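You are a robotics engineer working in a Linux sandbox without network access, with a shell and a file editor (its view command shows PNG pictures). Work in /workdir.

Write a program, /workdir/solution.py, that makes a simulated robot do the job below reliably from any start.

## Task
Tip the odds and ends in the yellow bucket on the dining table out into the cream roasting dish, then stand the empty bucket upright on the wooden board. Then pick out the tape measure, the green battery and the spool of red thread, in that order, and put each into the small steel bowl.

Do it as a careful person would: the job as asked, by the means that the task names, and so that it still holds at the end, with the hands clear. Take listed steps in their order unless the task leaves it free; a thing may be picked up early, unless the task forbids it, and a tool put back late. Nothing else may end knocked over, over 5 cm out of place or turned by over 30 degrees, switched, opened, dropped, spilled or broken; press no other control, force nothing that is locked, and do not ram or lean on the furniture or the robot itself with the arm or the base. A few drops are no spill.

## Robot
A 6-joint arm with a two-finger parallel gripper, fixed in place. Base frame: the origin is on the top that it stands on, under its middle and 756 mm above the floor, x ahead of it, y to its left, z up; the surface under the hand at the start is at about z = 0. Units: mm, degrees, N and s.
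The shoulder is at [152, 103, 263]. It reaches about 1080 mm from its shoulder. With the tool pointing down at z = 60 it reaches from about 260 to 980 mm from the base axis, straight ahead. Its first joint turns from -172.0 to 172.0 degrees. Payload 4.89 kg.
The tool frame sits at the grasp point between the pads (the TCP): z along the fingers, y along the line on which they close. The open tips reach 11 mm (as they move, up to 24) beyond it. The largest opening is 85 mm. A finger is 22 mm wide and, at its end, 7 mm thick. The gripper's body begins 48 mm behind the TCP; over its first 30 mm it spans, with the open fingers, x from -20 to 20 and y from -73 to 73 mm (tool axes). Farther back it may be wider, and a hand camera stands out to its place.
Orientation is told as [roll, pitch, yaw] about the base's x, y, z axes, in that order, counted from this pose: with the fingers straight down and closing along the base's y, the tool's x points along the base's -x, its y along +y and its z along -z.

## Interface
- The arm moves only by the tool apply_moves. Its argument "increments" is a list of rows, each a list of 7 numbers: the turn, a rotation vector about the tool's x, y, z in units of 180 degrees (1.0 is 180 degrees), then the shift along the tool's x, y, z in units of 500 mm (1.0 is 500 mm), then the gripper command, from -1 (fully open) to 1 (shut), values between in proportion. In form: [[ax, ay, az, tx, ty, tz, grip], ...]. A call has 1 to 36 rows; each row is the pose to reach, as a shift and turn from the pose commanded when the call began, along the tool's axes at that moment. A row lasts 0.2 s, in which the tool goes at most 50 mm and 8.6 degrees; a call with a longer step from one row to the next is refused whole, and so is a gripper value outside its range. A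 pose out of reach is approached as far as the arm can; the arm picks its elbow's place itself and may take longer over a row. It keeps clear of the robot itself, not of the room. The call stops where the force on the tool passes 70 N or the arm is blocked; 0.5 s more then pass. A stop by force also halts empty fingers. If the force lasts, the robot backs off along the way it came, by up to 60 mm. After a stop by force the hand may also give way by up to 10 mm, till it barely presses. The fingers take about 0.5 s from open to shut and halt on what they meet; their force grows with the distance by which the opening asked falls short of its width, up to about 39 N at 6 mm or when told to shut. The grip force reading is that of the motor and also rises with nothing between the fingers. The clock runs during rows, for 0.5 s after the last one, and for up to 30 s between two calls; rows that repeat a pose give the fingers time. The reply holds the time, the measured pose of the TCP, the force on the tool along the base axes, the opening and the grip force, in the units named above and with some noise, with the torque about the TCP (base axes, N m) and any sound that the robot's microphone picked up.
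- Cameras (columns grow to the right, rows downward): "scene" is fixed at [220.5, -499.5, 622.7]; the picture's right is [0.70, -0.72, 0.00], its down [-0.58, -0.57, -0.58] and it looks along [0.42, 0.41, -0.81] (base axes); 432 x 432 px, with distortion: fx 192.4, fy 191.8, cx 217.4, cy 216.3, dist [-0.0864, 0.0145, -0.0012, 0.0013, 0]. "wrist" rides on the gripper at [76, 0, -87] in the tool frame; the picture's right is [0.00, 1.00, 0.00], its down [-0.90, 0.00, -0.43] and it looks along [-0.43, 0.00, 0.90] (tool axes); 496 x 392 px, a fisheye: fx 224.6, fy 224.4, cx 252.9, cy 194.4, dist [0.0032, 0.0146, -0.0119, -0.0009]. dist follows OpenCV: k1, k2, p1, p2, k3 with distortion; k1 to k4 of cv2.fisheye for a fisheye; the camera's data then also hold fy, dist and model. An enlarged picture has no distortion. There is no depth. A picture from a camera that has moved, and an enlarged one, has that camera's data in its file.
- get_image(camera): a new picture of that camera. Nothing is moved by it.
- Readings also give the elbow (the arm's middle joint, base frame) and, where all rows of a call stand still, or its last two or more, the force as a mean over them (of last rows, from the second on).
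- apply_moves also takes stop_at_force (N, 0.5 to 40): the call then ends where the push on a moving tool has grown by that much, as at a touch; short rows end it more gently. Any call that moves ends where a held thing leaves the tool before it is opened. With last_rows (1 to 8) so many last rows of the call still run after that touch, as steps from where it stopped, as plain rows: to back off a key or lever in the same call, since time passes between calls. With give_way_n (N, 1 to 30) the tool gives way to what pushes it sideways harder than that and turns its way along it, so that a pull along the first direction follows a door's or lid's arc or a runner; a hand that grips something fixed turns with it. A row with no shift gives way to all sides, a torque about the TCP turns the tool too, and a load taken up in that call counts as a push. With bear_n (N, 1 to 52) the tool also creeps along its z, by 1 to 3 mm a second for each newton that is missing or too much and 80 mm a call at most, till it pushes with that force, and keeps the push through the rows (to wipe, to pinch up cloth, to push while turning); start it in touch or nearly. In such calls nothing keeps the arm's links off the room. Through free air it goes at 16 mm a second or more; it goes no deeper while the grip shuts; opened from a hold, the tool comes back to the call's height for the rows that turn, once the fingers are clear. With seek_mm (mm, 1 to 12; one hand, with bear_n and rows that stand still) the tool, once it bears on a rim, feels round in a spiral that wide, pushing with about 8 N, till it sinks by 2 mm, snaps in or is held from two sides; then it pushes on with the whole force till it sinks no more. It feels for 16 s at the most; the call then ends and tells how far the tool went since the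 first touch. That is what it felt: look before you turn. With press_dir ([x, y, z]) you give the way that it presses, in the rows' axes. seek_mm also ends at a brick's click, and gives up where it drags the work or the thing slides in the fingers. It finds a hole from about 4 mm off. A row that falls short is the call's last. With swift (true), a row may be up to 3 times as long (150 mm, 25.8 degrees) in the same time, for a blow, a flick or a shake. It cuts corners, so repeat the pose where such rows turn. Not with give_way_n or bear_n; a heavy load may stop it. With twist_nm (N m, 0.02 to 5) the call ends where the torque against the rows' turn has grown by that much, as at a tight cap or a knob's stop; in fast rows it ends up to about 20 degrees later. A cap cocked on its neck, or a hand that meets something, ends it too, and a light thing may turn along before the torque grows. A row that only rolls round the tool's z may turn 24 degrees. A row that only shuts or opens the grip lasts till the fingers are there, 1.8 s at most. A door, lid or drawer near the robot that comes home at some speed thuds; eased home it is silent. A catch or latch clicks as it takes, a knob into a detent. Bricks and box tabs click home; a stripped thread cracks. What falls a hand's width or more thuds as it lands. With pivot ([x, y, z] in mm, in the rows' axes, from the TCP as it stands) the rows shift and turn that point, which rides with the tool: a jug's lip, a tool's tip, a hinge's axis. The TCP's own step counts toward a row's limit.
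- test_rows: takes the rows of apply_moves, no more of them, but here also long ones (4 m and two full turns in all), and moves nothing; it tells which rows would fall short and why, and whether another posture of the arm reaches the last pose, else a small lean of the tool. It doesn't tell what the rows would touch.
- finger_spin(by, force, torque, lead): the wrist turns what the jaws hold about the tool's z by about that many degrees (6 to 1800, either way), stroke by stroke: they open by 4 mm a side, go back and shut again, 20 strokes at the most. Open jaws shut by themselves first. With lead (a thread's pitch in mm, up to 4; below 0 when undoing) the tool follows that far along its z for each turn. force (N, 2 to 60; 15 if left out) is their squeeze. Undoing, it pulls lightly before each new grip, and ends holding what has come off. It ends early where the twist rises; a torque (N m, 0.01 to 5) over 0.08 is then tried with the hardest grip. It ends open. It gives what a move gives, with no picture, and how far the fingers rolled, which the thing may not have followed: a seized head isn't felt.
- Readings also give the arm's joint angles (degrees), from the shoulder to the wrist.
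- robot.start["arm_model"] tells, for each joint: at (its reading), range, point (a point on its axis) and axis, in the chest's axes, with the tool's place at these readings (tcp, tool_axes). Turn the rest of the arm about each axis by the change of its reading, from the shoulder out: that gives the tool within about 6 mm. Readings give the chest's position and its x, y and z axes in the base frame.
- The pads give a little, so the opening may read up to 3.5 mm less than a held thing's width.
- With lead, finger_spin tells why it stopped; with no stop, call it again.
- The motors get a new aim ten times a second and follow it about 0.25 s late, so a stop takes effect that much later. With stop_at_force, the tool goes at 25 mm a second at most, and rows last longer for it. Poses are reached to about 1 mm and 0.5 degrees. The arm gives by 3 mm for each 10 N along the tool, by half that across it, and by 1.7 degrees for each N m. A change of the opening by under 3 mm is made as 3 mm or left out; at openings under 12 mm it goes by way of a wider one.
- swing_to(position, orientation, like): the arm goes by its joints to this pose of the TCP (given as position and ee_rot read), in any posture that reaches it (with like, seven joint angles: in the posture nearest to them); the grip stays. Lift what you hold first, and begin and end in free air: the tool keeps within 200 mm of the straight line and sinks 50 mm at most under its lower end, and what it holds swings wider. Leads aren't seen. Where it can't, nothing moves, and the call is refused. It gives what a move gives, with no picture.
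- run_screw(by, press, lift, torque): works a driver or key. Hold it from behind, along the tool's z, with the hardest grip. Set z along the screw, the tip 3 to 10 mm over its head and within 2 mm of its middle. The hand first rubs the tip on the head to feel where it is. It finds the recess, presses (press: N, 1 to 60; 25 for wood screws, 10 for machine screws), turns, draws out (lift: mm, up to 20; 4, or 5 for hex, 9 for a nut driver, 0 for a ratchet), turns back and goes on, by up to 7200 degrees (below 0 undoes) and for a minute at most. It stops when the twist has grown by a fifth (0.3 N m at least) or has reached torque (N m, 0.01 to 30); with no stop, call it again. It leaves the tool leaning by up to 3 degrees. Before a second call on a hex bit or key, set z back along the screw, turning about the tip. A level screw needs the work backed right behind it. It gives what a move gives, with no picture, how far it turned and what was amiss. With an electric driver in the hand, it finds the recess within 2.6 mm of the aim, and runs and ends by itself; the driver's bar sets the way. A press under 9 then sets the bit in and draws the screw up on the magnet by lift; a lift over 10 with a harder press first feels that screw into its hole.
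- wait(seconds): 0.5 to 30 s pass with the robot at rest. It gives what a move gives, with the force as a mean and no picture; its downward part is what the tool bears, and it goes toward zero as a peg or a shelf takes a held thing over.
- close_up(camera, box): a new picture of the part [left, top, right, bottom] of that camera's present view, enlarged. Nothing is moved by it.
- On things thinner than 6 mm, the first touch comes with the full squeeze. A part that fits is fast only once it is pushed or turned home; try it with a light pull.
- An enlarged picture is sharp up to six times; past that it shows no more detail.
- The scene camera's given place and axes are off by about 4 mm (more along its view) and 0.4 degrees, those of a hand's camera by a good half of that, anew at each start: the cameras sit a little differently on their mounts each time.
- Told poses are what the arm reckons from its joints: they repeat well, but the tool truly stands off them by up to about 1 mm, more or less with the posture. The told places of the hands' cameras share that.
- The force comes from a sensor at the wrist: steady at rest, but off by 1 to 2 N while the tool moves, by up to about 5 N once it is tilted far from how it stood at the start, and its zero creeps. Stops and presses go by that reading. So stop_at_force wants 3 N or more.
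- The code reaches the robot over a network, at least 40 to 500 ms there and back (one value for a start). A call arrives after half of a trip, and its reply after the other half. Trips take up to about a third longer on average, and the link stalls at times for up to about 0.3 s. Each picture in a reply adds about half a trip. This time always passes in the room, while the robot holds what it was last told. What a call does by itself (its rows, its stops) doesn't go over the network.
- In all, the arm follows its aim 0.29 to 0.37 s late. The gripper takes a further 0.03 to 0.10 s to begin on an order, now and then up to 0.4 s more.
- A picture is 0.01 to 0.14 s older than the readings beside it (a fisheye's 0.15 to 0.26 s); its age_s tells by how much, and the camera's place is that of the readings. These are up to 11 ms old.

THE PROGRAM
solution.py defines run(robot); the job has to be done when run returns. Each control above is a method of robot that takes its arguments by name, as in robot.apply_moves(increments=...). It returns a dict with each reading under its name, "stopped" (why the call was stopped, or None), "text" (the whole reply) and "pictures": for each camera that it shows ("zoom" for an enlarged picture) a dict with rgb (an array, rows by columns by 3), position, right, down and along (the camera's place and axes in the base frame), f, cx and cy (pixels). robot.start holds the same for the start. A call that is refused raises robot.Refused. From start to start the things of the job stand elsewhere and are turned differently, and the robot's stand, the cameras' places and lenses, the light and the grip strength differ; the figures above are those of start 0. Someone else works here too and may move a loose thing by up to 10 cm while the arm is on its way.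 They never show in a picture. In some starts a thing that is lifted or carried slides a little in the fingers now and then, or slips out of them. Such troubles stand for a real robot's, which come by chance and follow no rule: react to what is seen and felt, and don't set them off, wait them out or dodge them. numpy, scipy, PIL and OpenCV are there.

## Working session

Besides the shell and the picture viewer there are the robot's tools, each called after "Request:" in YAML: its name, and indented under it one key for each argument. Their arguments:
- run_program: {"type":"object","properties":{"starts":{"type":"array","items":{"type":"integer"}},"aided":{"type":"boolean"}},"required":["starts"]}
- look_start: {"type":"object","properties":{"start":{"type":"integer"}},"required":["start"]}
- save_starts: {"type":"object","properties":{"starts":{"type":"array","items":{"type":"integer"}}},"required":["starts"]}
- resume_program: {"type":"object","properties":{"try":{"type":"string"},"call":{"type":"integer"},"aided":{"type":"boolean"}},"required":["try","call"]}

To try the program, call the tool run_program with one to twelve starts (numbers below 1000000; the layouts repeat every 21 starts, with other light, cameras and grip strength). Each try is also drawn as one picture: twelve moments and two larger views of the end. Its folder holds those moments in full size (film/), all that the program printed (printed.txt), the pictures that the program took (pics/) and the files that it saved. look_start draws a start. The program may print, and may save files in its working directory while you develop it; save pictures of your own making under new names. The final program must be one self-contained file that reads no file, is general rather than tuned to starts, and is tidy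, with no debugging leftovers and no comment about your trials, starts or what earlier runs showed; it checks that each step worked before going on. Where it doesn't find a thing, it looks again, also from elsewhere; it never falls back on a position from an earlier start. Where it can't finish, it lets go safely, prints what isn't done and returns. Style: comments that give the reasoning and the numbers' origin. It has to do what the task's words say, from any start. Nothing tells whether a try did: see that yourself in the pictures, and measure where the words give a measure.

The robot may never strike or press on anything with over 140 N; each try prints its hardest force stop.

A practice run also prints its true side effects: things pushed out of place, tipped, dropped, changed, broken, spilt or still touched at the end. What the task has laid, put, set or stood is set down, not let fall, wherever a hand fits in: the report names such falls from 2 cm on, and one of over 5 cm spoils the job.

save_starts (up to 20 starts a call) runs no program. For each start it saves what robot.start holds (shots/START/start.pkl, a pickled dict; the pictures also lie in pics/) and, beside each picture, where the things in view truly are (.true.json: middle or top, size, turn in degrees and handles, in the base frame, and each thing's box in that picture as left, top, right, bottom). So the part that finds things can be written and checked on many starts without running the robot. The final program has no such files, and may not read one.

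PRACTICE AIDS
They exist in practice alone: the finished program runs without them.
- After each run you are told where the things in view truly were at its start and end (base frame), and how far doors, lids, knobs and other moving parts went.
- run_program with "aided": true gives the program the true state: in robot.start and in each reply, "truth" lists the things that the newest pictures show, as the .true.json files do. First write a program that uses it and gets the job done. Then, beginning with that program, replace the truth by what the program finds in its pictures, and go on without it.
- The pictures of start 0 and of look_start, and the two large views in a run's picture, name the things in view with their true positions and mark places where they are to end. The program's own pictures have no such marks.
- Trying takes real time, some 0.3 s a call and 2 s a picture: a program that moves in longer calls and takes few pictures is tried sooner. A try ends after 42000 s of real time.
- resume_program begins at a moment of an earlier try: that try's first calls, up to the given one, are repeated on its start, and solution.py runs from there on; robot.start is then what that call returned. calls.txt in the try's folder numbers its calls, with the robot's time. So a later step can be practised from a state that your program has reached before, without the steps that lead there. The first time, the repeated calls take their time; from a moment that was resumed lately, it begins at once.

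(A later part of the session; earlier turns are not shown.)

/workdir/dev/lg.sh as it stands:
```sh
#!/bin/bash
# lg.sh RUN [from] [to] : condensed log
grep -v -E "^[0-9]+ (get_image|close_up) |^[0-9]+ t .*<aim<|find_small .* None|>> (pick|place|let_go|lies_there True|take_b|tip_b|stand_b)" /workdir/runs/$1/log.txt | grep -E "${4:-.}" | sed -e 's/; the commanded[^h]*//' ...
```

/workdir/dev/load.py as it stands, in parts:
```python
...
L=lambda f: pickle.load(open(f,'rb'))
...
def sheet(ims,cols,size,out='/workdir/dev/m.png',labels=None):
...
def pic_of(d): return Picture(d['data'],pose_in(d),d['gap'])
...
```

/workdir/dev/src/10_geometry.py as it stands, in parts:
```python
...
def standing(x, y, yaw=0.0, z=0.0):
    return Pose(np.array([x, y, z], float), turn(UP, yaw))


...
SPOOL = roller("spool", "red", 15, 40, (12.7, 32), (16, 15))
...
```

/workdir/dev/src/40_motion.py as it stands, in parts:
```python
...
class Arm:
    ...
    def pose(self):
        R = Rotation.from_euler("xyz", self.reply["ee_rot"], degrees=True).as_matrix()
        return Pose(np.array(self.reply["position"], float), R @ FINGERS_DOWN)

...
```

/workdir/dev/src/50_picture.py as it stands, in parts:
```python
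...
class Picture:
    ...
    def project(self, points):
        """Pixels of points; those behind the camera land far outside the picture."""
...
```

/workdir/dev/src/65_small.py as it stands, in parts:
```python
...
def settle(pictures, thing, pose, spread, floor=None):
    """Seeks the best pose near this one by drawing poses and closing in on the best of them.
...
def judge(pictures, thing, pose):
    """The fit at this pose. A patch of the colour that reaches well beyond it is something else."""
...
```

Request:
run_program:
  starts: [4,6,7,8,9,12,14,15]
  aided: true

```text
start 4: the program ran to its end; ended at 340 s after 177 calls; force stops 0; side effects: none; picture: runs/017_start4/film.png
truly, at the start (base frame, mm): bucket middle [304.0, -262.0, 133.0], turned -45.0 degrees; roasting dish middle [702.0, -459.0, 30.0], turned -140.0 degrees; bread board middle [523.0, 0.0, 8.0], turned 45.0 degrees; tape measure middle [332.0, -233.0, 37.0], turned -45.0 degrees; prep bowl middle [896.0, -309.0, 30.0], turned 179.0 degrees; battery middle [255.0, -254.0, 11.0], turned -45.0 degrees; spool of thread middle [304.0, -318.0, 24.0], turned -45.0 degrees; bucket handle middle [210.0, -355.0, 238.0], turned to 93.0 degrees (shut 93.0, open -93.0)
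truly, at the end (base frame, mm): bucket middle [513.0, 10.0, 149.0], turned -34.0 degrees; roasting dish middle [702.0, -459.0, 30.0], turned -140.0 degrees; bread board middle [523.0, 0.0, 8.0], turned 45.0 degrees; tape measure middle [895.0, -315.0, 28.0], turned -52.0 degrees; prep bowl middle [898.0, -308.0, 30.0], turned 178.0 degrees; battery middle [900.0, -274.0, 45.0], turned 5.0 degrees; spool of thread middle [901.0, -315.0, 60.0], turned -106.0 degrees; bucket handle middle [438.0, -100.0, 254.0], turned to 93.0 degrees (shut 93.0, open -93.0)
truly, parts that move: bucket handle turns from 93 (shut) to -93 (open) degrees: 93 at the start, 66.8 to 93 on the way, 93 at the end
Done.

start 6: the program ran to its end; ended at 443 s after 206 calls; force stops 0; side effects: none; picture: runs/017_start6/film.png
truly, at the start (base frame, mm): bucket middle [304.0, -262.0, 133.0], turned -45.0 degrees; roasting dish middle [644.0, -467.0, 30.0], turned 72.0 degrees; bread board middle [523.0, 0.0, 8.0], turned 45.0 degrees; tape measure middle [332.0, -233.0, 37.0], turned -45.0 degrees; prep bowl middle [890.0, -257.0, 30.0], turned -145.0 degrees; battery middle [255.0, -254.0, 11.0], turned -45.0 degrees; spool of thread middle [304.0, -318.0, 24.0], turned -45.0 degrees; bucket handle middle [210.0, -355.0, 238.0], turned to 93.0 degrees (shut 93.0, open -93.0)
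truly, at the end (base frame, mm): bucket middle [528.0, -13.0, 149.0], turned -48.0 degrees; roasting dish middle [641.0, -466.0, 30.0], turned 72.0 degrees; bread board middle [523.0, 0.0, 8.0], turned 45.0 degrees; tape measure middle [889.0, -254.0, 27.0], turned 102.0 degrees; prep bowl middle [892.0, -255.0, 30.0], turned -146.0 degrees; battery middle [622.0, -364.0, 12.0], turned 72.0 degrees; spool of thread middle [783.0, -462.0, 20.0], turned 161.0 degrees; bucket handle middle [430.0, -103.0, 254.0], turned to 93.0 degrees (shut 93.0, open -93.0)
truly, parts that move: bucket handle turns from 93 (shut) to -93 (open) degrees: 93 at the start, 73.9 to 93 on the way, 93 at the end
Trying again: the battery can't be got at
Trying again: the battery can't be got at
Trying again: the battery can't be got at
Trying again: the battery can't be got at
Trying again: the battery can't be got at
Trying again: the battery can't be got at
Trying again: the battery can't be got at
Trying again: the battery can't be got at
Trying again: the battery can't be got at
Trying again: the battery can't be got at
Trying again: the battery can't be got at
Trying again: the battery can't be got at
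Stopped, as the battery won't go into the bowl. Not done: putting the battery into the bowl; putting the spool into the bowl; checking that the bucket still stands on the board

start 7: the program ran to its end; ended at 563 s after 321 calls; force stops 0; side effects: none; picture: runs/017_start7/film.png
truly, at the start (base frame, mm): bucket middle [304.0, -332.0, 133.0], turned -45.0 degrees; roasting dish middle [620.0, -503.0, 30.0], turned -118.0 degrees; bread board middle [523.0, -71.0, 8.0], turned 45.0 degrees; tape measure middle [332.0, -304.0, 37.0], turned -45.0 degrees; prep bowl middle [918.0, -236.0, 30.0], turned 107.0 degrees; battery middle [255.0, -325.0, 11.0], turned -45.0 degrees; spool of thread middle [304.0, -389.0, 24.0], turned -45.0 degrees; table candle middle [297.0, 127.0, 185.0], turned -45.0 degrees; table candle middle [509.0, 340.0, 185.0], turned -45.0 degrees; candlestick middle [297.0, 127.0, 65.0], turned -45.0 degrees
truly, at the end (base frame, mm): bucket middle [530.0, -79.0, 149.0], turned 10.0 degrees; roasting dish middle [620.0, -502.0, 30.0], turned -118.0 degrees; bread board middle [523.0, -71.0, 8.0], turned 45.0 degrees; tape measure middle [912.0, -230.0, 27.0], turned -134.0 degrees; prep bowl middle [914.0, -234.0, 30.0], turned 108.0 degrees; battery middle [904.0, -255.0, 52.0], turned -113.0 degrees; spool of thread middle [594.0, -400.0, 25.0], turned 20.0 degrees; bucket handle middle [554.0, -210.0, 254.0], turned to 93.0 degrees (shut 93.0, open -93.0)
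truly, parts that move: bucket handle turns from 93 (shut) to -93 (open) degrees: 93 at the start, 73 to 93 on the way, 93 at the end
Trying again: the spool has moved
Trying again: the spool has moved
Trying again: the spool has moved
Trying again: the spool has moved
Trying again: the spool has moved
Trying again: the spool has moved
Trying again: the spool has moved
Trying again: the spool has moved
Trying again: the spool has moved
Trying again: the spool has moved
Trying again: the spool has moved
Trying again: the spool has moved
Stopped, as the spool won't go into the bowl. Not done: putting the spool into the bowl; checking that the bucket still stands on the board

start 8: the program ran to its end; ended at 378 s after 197 calls; force stops 0; side effects: none; picture: runs/017_start8/film.png
truly, at the start (base frame, mm): bucket middle [304.0, -262.0, 133.0], turned -45.0 degrees; roasting dish middle [647.0, -539.0, 30.0], turned -137.0 degrees; bread board middle [523.0, 0.0, 8.0], turned 45.0 degrees; tape measure middle [332.0, -233.0, 37.0], turned -45.0 degrees; prep bowl middle [820.0, -309.0, 30.0], turned 155.0 degrees; battery middle [255.0, -254.0, 11.0], turned -45.0 degrees; spool of thread middle [304.0, -318.0, 24.0], turned -45.0 degrees; table candle middle [297.0, 198.0, 185.0], turned -45.0 degrees; table candle middle [509.0, 410.0, 185.0], turned -45.0 degrees; orange middle [733.0, 174.0, 34.0]; orange middle [717.0, 238.0, 35.0]
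truly, at the end (base frame, mm): bucket middle [513.0, -2.0, 149.0], turned -55.0 degrees; roasting dish middle [647.0, -539.0, 30.0], turned -137.0 degrees; bread board middle [523.0, 0.0, 8.0], turned 45.0 degrees; tape measure middle [817.0, -301.0, 27.0], turned -146.0 degrees; prep bowl middle [818.0, -306.0, 30.0], turned 156.0 degrees; battery middle [781.0, -307.0, 45.0], turned -175.0 degrees; spool of thread middle [807.0, -270.0, 51.0], turned 14.0 degrees; bucket handle middle [405.0, -79.0, 254.0], turned to 93.0 degrees (shut 93.0, open -93.0)
truly, parts that move: bucket handle turns from 93 (shut) to -93 (open) degrees: 93 at the start, 65.5 to 93 on the way, 93 at the end
Done.

start 9: the program ran to its end; ended at 383 s after 191 calls; force stops 0; side effects: none; picture: runs/017_start9/film.png
truly, at the start (base frame, mm): bucket middle [304.0, -332.0, 133.0], turned -45.0 degrees; roasting dish middle [663.0, -523.0, 30.0], turned -31.0 degrees; bread board middle [523.0, -71.0, 8.0], turned 45.0 degrees; tape measure middle [332.0, -304.0, 37.0], turned -45.0 degrees; prep bowl middle [899.0, -243.0, 30.0], turned 113.0 degrees; battery middle [255.0, -325.0, 11.0], turned -45.0 degrees; spool of thread middle [304.0, -389.0, 24.0], turned -45.0 degrees; bucket handle middle [210.0, -426.0, 238.0], turned to 93.0 degrees (shut 93.0, open -93.0)
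truly, at the end (base frame, mm): bucket middle [526.0, -73.0, 149.0], turned 72.0 degrees; roasting dish middle [662.0, -522.0, 30.0], turned -31.0 degrees; bread board middle [523.0, -71.0, 8.0], turned 45.0 degrees; tape measure middle [894.0, -243.0, 26.0], turned -104.0 degrees; prep bowl middle [898.0, -244.0, 30.0], turned 112.0 degrees; battery middle [905.0, -216.0, 50.0], turned -144.0 degrees; spool of thread middle [856.0, -231.0, 50.0], turned 161.0 degrees; bucket handle middle [652.0, -113.0, 254.0], turned to 93.0 degrees (shut 93.0, open -93.0)
truly, parts that move: bucket handle turns from 93 (shut) to -93 (open) degrees: 93 at the start, 65.9 to 93 on the way, 93 at the end
Done.

start 12: the program ran to its end; ended at 406 s after 206 calls; force stops 0; side effects: none; picture: runs/017_start12/film.png
truly, at the start (base frame, mm): bucket middle [339.0, -297.0, 133.0], turned -45.0 degrees; roasting dish middle [608.0, -518.0, 30.0], turned -134.0 degrees; bread board middle [559.0, -35.0, 8.0], turned 45.0 degrees; tape measure middle [368.0, -269.0, 37.0], turned -45.0 degrees; prep bowl middle [791.0, -278.0, 30.0], turned 101.0 degrees; battery middle [290.0, -290.0, 11.0], turned -45.0 degrees; spool of thread middle [339.0, -354.0, 24.0], turned -45.0 degrees; table candle middle [332.0, 163.0, 185.0], turned -45.0 degrees; orange middle [768.0, 138.0, 34.0]; candlestick middle [332.0, 163.0, 65.0], turned -45.0 degrees
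truly, at the end (base frame, mm): bucket middle [562.0, -45.0, 149.0], turned 9.0 degrees; roasting dish middle [608.0, -518.0, 30.0], turned -134.0 degrees; bread board middle [559.0, -35.0, 8.0], turned 45.0 degrees; tape measure middle [794.0, -282.0, 28.0], turned -20.0 degrees; prep bowl middle [792.0, -276.0, 30.0], turned 100.0 degrees; battery middle [755.0, -263.0, 27.0], turned 164.0 degrees; spool of thread middle [761.0, -246.0, 54.0], turned 150.0 degrees; bucket handle middle [584.0, -176.0, 254.0], turned to 93.0 degrees (shut 93.0, open -93.0)
truly, parts that move: bucket handle turns from 93 (shut) to -93 (open) degrees: 93 at the start, 70.2 to 93 on the way, 93 at the end
Trying again: the bucket has slid in the fingers
Done.

start 14: the program ran to its end; ended at 1081 s after 610 calls; force stops 0; side effects: dining chair was pushed out of place; picture: runs/017_start14/film.png
truly, at the start (base frame, mm): bucket middle [304.0, -262.0, 133.0], turned -45.0 degrees; roasting dish middle [637.0, -478.0, 30.0], turned -152.0 degrees; bread board middle [523.0, 0.0, 8.0], turned 45.0 degrees; tape measure middle [332.0, -233.0, 37.0], turned -45.0 degrees; prep bowl middle [973.0, -125.0, 30.0], turned -67.0 degrees; battery middle [255.0, -254.0, 11.0], turned -45.0 degrees; spool of thread middle [304.0, -318.0, 24.0], turned -45.0 degrees; orange middle [733.0, 174.0, 34.0]
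truly, at the end (base frame, mm): bucket middle [511.0, -2.0, 149.0], turned -54.0 degrees; roasting dish middle [637.0, -478.0, 30.0], turned -152.0 degrees; bread board middle [523.0, 0.0, 8.0], turned 45.0 degrees; tape measure middle [971.0, -129.0, 28.0], turned -107.0 degrees; prep bowl middle [974.0, -126.0, 30.0], turned -68.0 degrees; battery middle [549.0, -503.0, 12.0], turned -153.0 degrees; spool of thread middle [981.0, -152.0, 63.0], turned 46.0 degrees
truly, parts that move: bucket handle turns from 93 (shut) to -93 (open) degrees: 93 at the start, 69.2 to 93 on the way, 93 at the end
Trying again: would fall short: row 13, 14 (row 13: the arm would meet the robot's body; short by 4.0 mm and 0.0 degrees; no clear posture reaches the last pose from here; it does with the tool turned by [2.0, 14.0, 4.0] degrees about the base axes)
Trying again: would fall short: row 12, 13 (row 12: the arm would meet the robot's body; short by 6.0 mm and 1.0 degrees; no clear posture reaches the last pose from here; it does with the tool turned by [3.0, 14.0, 4.0] degrees about the base axes)
Trying again: would fall short: row 12, 13 (row 12: the arm would meet the robot's body; short by 7.0 mm and 1.0 degrees; no clear posture reaches the last pose from here; it does with the tool turned by [3.0, 14.0, 5.0] degrees about the base axes)
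Trying again: would fall short: row 13, 14 (row 13: the arm would meet the robot's body; short by 7.0 mm and 1.0 degrees; no clear posture reaches the last pose from here; it does with the tool turned by [2.0, 14.0, 5.0] degrees about the base axes)
Trying again: would fall short: row 12, 13 (row 12: the arm would meet the robot's body; short by 6.0 mm and 1.0 degrees; no clear posture reaches the last pose from here; it does with the tool turned by [3.0, 14.0, 5.0] degrees about the base axes)
Trying again: would fall short: row 12, 13 (row 12: the arm would meet the robot's body; short by 9.0 mm and 1.0 degrees; no clear posture reaches the last pose from here; it does with the tool turned by [2.0, 14.0, 5.0] degrees about the base axes)
Trying again: would fall short: row 12, 13 (row 12: the arm would meet the robot's body; short by 6.0 mm and 1.0 degrees; no clear posture reaches the last pose from here; it does with the tool turned by [2.0, 14.0, 4.0] degrees about the base axes)
Trying again: would fall short: row 12, 13 (row 12: the arm would meet the robot's body; short by 4.0 mm and 0.0 degrees; no clear posture reaches the last pose from here; it does with the tool turned by [3.0, 14.0, 4.0] degrees about the base axes)
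Stopped, as the tape measure won't go into the bowl. Not done: putting the tape measure into the bowl; putting the battery into the bowl; putting the spool into the bowl; checking that the bucket still stands on the board

start 15: the program ran to its end; ended at 378 s after 197 calls; force stops 0; side effects: none; picture: runs/017_start15/film.png
truly, at the start (base frame, mm): bucket middle [304.0, -262.0, 133.0], turned -45.0 degrees; roasting dish middle [680.0, -486.0, 30.0], turned 124.0 degrees; bread board middle [523.0, 0.0, 8.0], turned 45.0 degrees; tape measure middle [332.0, -233.0, 37.0], turned -45.0 degrees; prep bowl middle [994.0, -136.0, 30.0], turned -33.0 degrees; battery middle [255.0, -254.0, 11.0], turned -45.0 degrees; spool of thread middle [304.0, -318.0, 24.0], turned -45.0 degrees; bucket handle middle [210.0, -355.0, 238.0], turned to 93.0 degrees (shut 93.0, open -93.0)
truly, at the end (base frame, mm): bucket middle [514.0, -1.0, 149.0], turned -46.0 degrees; roasting dish middle [680.0, -486.0, 30.0], turned 124.0 degrees; bread board middle [523.0, 0.0, 8.0], turned 45.0 degrees; tape measure middle [990.0, -136.0, 26.0], turned 78.0 degrees; prep bowl middle [995.0, -136.0, 30.0], turned -33.0 degrees; battery middle [983.0, -171.0, 50.0], turned 126.0 degrees; spool of thread middle [957.0, -136.0, 51.0], turned 100.0 degrees; bucket handle middle [418.0, -93.0, 254.0], turned to 93.0 degrees (shut 93.0, open -93.0)
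truly, parts that move: bucket handle turns from 93 (shut) to -93 (open) degrees: 93 at the start, 72.8 to 93 on the way, 93 at the end
Done.
```

```bash
cd /workdir; echo == 6; dev/lg.sh 017_start6 1 400 'locate|choose|!!' | head -7; echo == 7; dev/lg.sh 017_start7 1 400 'locate|choose|!!|lies' | sed -n 5,14p; echo == 14; dev/lg.sh 017_start14 1 900 'locate|choose|!!|release|set_fingers|topple|STOP|find_small' | cut -c1-170 | head -50
```

```text
== 6
  >> locate ['tape measure [558, -400, 21] yaw -148 tilt 0 err [2, 3, 0]', 'battery [623, -363, 12] yaw 72 tilt 90 err [1, 1, 0]']
  >> choose_grasp ('cost 12 open 79 width 66 lean 8 z 34.3', [-0.0, 0.0, 13.0])
  >> locate ['tape measure [890, -254, 34] yaw -69 tilt 163 err [1, 0, 7]']
  >> locate ['battery [623, -364, 12] yaw 72 tilt 90 err [1, 0, 0]']
  >> choose_grasp None
  !! make_room Stopped("the battery can't be got at")
  >> locate ['battery [622, -364, 12] yaw 72 tilt 90 err [0, 0, 0]']
== 7
  >> locate ['tape measure [912, -232, 27] yaw 70 tilt 0 err [-1, -2, 0]']
  >> locate ['battery [565, -518, 12] yaw 21 tilt 90 err [-1, 1, 0]']
  >> choose_grasp ('cost 7 open 30 width 14 lean 0 z 31.0', [-0.0, 0.0, 19.0])
135 t 253.1 feel<place rows 16 p [903.0, -261.9, 74.1] F [-0.1, -0.2, 0.4] gap 13.6 25.7 STOP stopped in row 14: TOUCH
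  >> locate ['battery [902, -256, 53] yaw 38 tilt 81 err [-2, -1, 1]', 'tape measure [912, -232, 37] yaw 34 tilt 22 err [0, -2, 10]']
  >> locate ['spool [594, -400, 25] yaw -29 tilt 0 err [0, 0, 0]']
  >> choose_grasp ('cost 14 open 46 width 30 lean 36 z 38.5', [0.0, 0.0, 17.0])
  >> lies_there False
  !! pick Stopped('the spool has moved')
  >> locate ['spool [595, -399, 25] yaw 11 tilt 0 err [1, 1, 0]']
== 14
31 t 48.3 set_fingers<take_bucket rows 3 p [327.3, -130.7, 221.4] F [0.3, -1.5, 1.5] gap 14.1 21.9
58 t 110.8 feel<stand_bucket rows 26 p [555.5, 127.0, 238.4] F [-0.2, 0.1, -2.3] gap 14.1 21.8 STOP stopped in row 25: TOUCH
59 t 112.3 set_fingers<stand_bucket rows 3 p [554.8, 126.1, 238.9] F [-0.1, 0.1, 0.1] gap 54.8 0.0
  find_small tape measure ([632.0, -417.0, 21.0], (0.79), (0.81))
  find_small spool ([612.0, -437.0, 51.0], (1.0), (0.97))
  >> locate ['tape measure [632, -417, 21] yaw 25 tilt 0 err [4, -1, 0]', 'spool [612, -437, 51] yaw 8 tilt 93 err [0, 0, -1]']
77 t 146.2 feel<make_room rows 28 p [612.4, -437.9, 87.9] F [0.0, 0.2, 0.7] gap 0.0 17.8 STOP stopped in row 27: TOUCH
  find_small tape measure ([636.0, -454.0, 25.0], (0.76), (0.81))
  find_small spool ([623.0, -478.0, 53.0], (0.99), (0.97))
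  find_small battery ([548.0, -503.0, 12.0], (0.96), (0.52))
  >> locate ['tape measure [636, -454, 25] yaw -161 tilt 170 err [3, -1, 4]', 'battery [548, -503, 12] yaw 28 tilt 90 err [-1, 0, 0]', 'spool [623, -478, 53] yaw 10 tilt 
93 t 178.0 feel<make_room rows 28 p [622.4, -477.9, 87.8] F [-0.1, 0.0, 1.0] gap 0.0 17.8 STOP stopped in row 28: TOUCH
  find_small tape measure ([642.0, -489.0, 21.0], (0.83), (0.89))
  find_small spool ([634.0, -519.0, 49.0], (0.99), (0.96))
  find_small battery ([548.0, -503.0, 12.0], (0.99), (0.88))
  >> locate ['tape measure [642, -489, 21] yaw 24 tilt 0 err [2, 2, 0]', 'battery [548, -503, 12] yaw 27 tilt 90 err [-1, 0, 0]', 'spool [634, -519, 49] yaw 21 tilt 87 er
109 t 208.5 feel<make_room rows 28 p [634.4, -519.5, 87.8] F [0.0, 0.2, 1.0] gap 0.0 18.0 STOP stopped in row 26: TOUCH
  find_small tape measure ([649.0, -524.0, 21.0], (0.74), (0.95))
  find_small spool ([647.0, -564.0, 41.0], (0.95), (0.96))
  find_small battery ([549.0, -504.0, 12.0], (0.99), (0.67))
  >> locate ['tape measure [649, -524, 21] yaw 29 tilt 0 err [3, 1, 0]', 'battery [549, -504, 12] yaw 26 tilt 90 err [0, -1, 0]', 'spool [647, -564, 41] yaw -56 tilt 92 e
  >> choose_grasp ('cost 18 open 85 width 70 lean 0 z 30.5', [4.0, -0.0, 9.0])
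127 t 242.0 set_fingers<pick rows 3 p [653.4, -526.9, 31.4] F [-0.3, 0.2, 0.1] gap 77.9 21.3
  release cost 33 tcp z 38.9 lean 10 thing r 0 z 29 tilt 10 room 16
136 t 259.2 feel<place rows 15 p [975.3, -126.8, 39.3] F [0.2, 0.0, -2.8] gap 77.9 21.6 STOP stopped in row 15: TOUCH
137 t 260.8 set_fingers<place rows 3 p [975.3, -126.9, 39.3] F [0.0, -0.1, -0.2] gap 85.3 0.0
  find_small tape measure ([973.0, -125.0, 27.0], (0.64), (0.89))
  find_small spool ([982.0, -154.0, 63.0], (0.97), (0.98))
172 t 327.4 follow<go<sweep<likely_spots<locate rows 17 p [573.6, 186.5, 525.3] F [0.4, 1.1, 0.3] gap 85.3 0.2
175 t 331.0 follow<go<sweep<likely_spots<locate rows 13 p [597.5, -95.2, 525.2] F [0.0, 1.2, 0.4] gap 85.3 0.1
178 t 334.6 follow<go<sweep<likely_spots<locate rows 13 p [478.1, -351.2, 523.4] F [0.1, 1.3, 0.1] gap 85.3 0.2
181 t 338.3 follow<go<sweep<likely_spots<locate rows 13 p [246.6, -512.2, 524.0] F [0.4, 0.6, 0.0] gap 85.3 0.1
  find_small tape measure ([199.0, -801.0, 36.0], (0.84), (0.7))
190 t 361.1 follow<go<sweep<likely_spots<locate rows 16 p [334.1, -602.2, 492.4] F [-0.2, -0.1, -0.8] gap 85.3 0.0
193 t 364.9 follow<go<sweep<likely_spots<locate rows 13 p [566.6, -425.6, 490.4] F [-0.2, -0.3, -0.6] gap 85.3 0.1
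196 t 368.5 follow<go<sweep<likely_spots<locate rows 13 p [698.0, -171.0, 491.0] F [-0.7, -0.6, -0.5] gap 85.3 0.1
199 t 372.2 follow<go<sweep<likely_spots<locate rows 13 p [711.7, 114.9, 490.6] F [-0.1, -0.5, -0.8] gap 85.3 0.1
  find_small tape measure ([851.0, 390.0, 34.0], (0.61), (0.51))
202 t 381.8 follow<go<sweep<likely_spots<locate rows 23 p [150.1, 517.3, 520.6] F [0.2, 0.5, -0.4] gap 85.3 0.1
205 t 385.2 follow<go<sweep<likely_spots<locate rows 12 p [398.4, 402.8, 525.6] F [-0.1, 1.0, -0.1] gap 85.3 0.1
208 t 389.5 follow<go<sweep<likely_spots<locate rows 16 p [585.2, 47.1, 523.7] F [-0.1, 1.4, 0.6] gap 85.3 0.0
211 t 394.4 follow<go<sweep<likely_spots<locate rows 19 p [364.2, -432.5, 525.0] F [0.2, 1.2, 0.2] gap 85.3 0.0
  !! locate Stopped("would fall short: row 13, 14 (row 13: the arm would meet the robot's body; short by 4.0 mm and 0.0 degrees; no clear posture reaches the last
  find_small tape measure ([133.0, -683.0, 36.0], (0.92), (0.51))
  find_small spool ([73.0, -616.0, 15.0], (0.55), (0.79))
241 t 443.0 follow<go<sweep<likely_spots<locate rows 16 p [247.2, -512.3, 523.9] F [-0.1, 0.2, -0.2] gap 85.3 0.0
244 t 446.7 follow<go<sweep<likely_spots<locate rows 13 p [478.4, -350.8, 524.7] F [-0.1, 0.3, 0.1] gap 85.3 0.0
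247 t 450.4 follow<go<sweep<likely_spots<locate rows 13 p [597.5, -94.8, 524.9] F [-0.1, 0.5, 0.2] gap 85.3 0.0
250 t 454.3 follow<go<sweep<likely_spots<locate rows 13 p [571.0, 186.7, 523.3] F [0.1, 0.4, 0.3] gap 85.3 0.0
253 t 465.1 follow<go<sweep<likely_spots<locate rows 10 p [711.8, 114.7, 491.4] F [-0.7, -0.2, -0.7] gap 85.3 0.0
```

View /workdir/runs/017_start14/film.png

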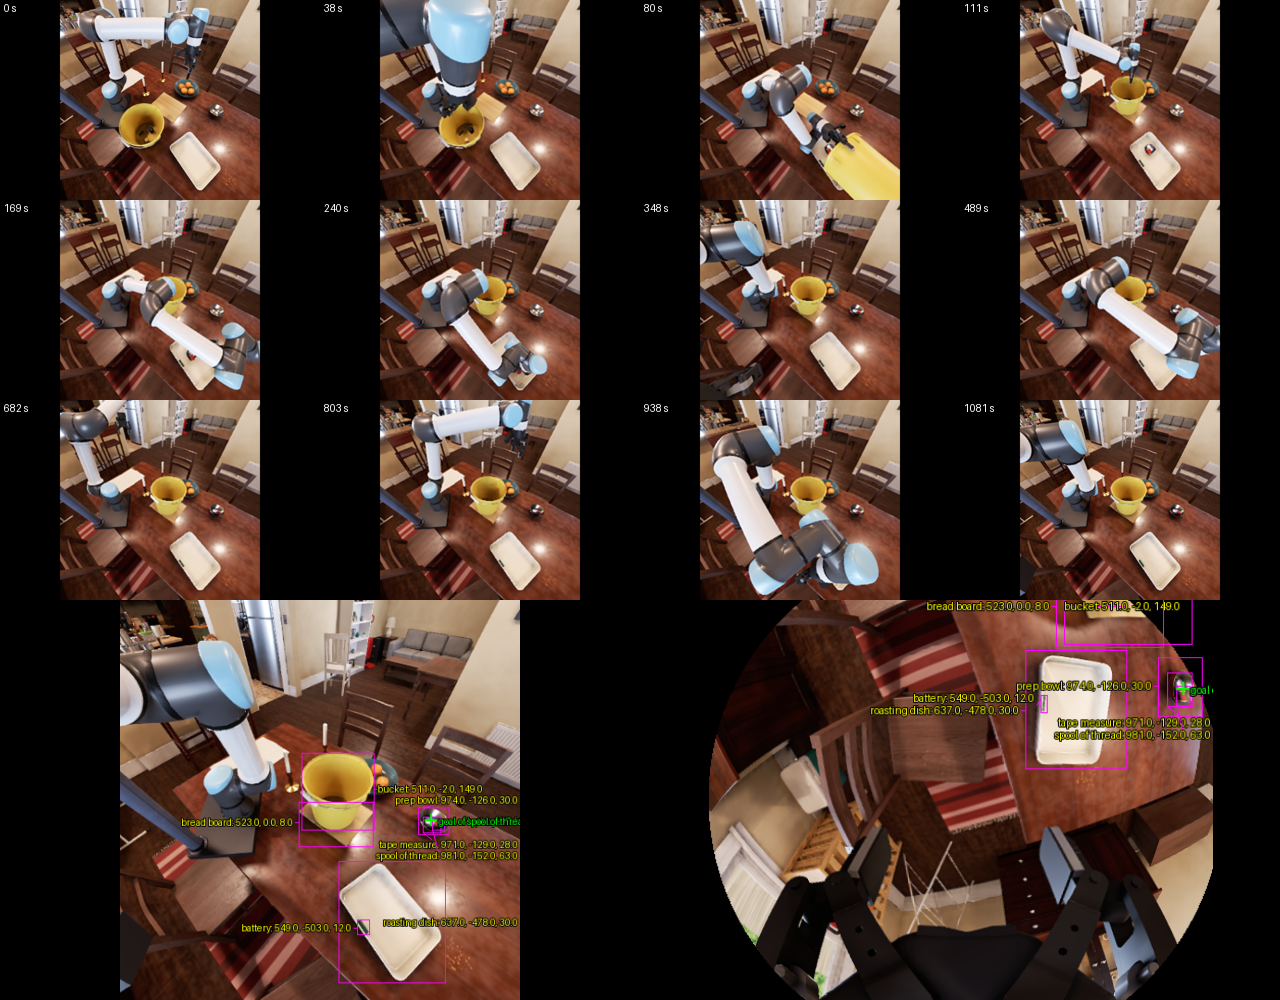

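```bash
cd /workdir && A=$(grep "get_image  lies_there" runs/017_start7/log.txt | sed -n 3p | cut -d' ' -f1); B=$(grep close_up runs/017_start14/log.txt | sed -n '1p;7p;8p;9p' | awk '{printf "runs/017_start14/p%03d.pkl ",$1}'); cat > dev/t2.py <<E
exec(open('/workdir/dev/load.py').read())
d=L('/workdir/runs/017_start7/p%03d.pkl'%$A); p=pic_of(d); pose=standing(594,-400,0,25)
f=judge([p],SPOOL,pose); print(f.match,f.seen); f=judge([p],SPOOL,settle([p],SPOOL,pose,(0,0,6,4,4,0))); print(f.match,f.seen,f.pose.p)
u,v=p.project(pose.p).astype(int); c=lambda im: im[max(v-60,0):v+60,u-60:u+60]
sheet([c(p.rgb),c(np.nan_to_num(p.maps['red'],nan=.3))]+[L(f)['data']['rgb'] for f in '$B'.split()],6,230)
E
python3 dev/t2.py
```

```text
0.25878751201440986 0.9731437557823776
1.0 1.0 [ 585.46634276 -440.96267351   25.        ]
```

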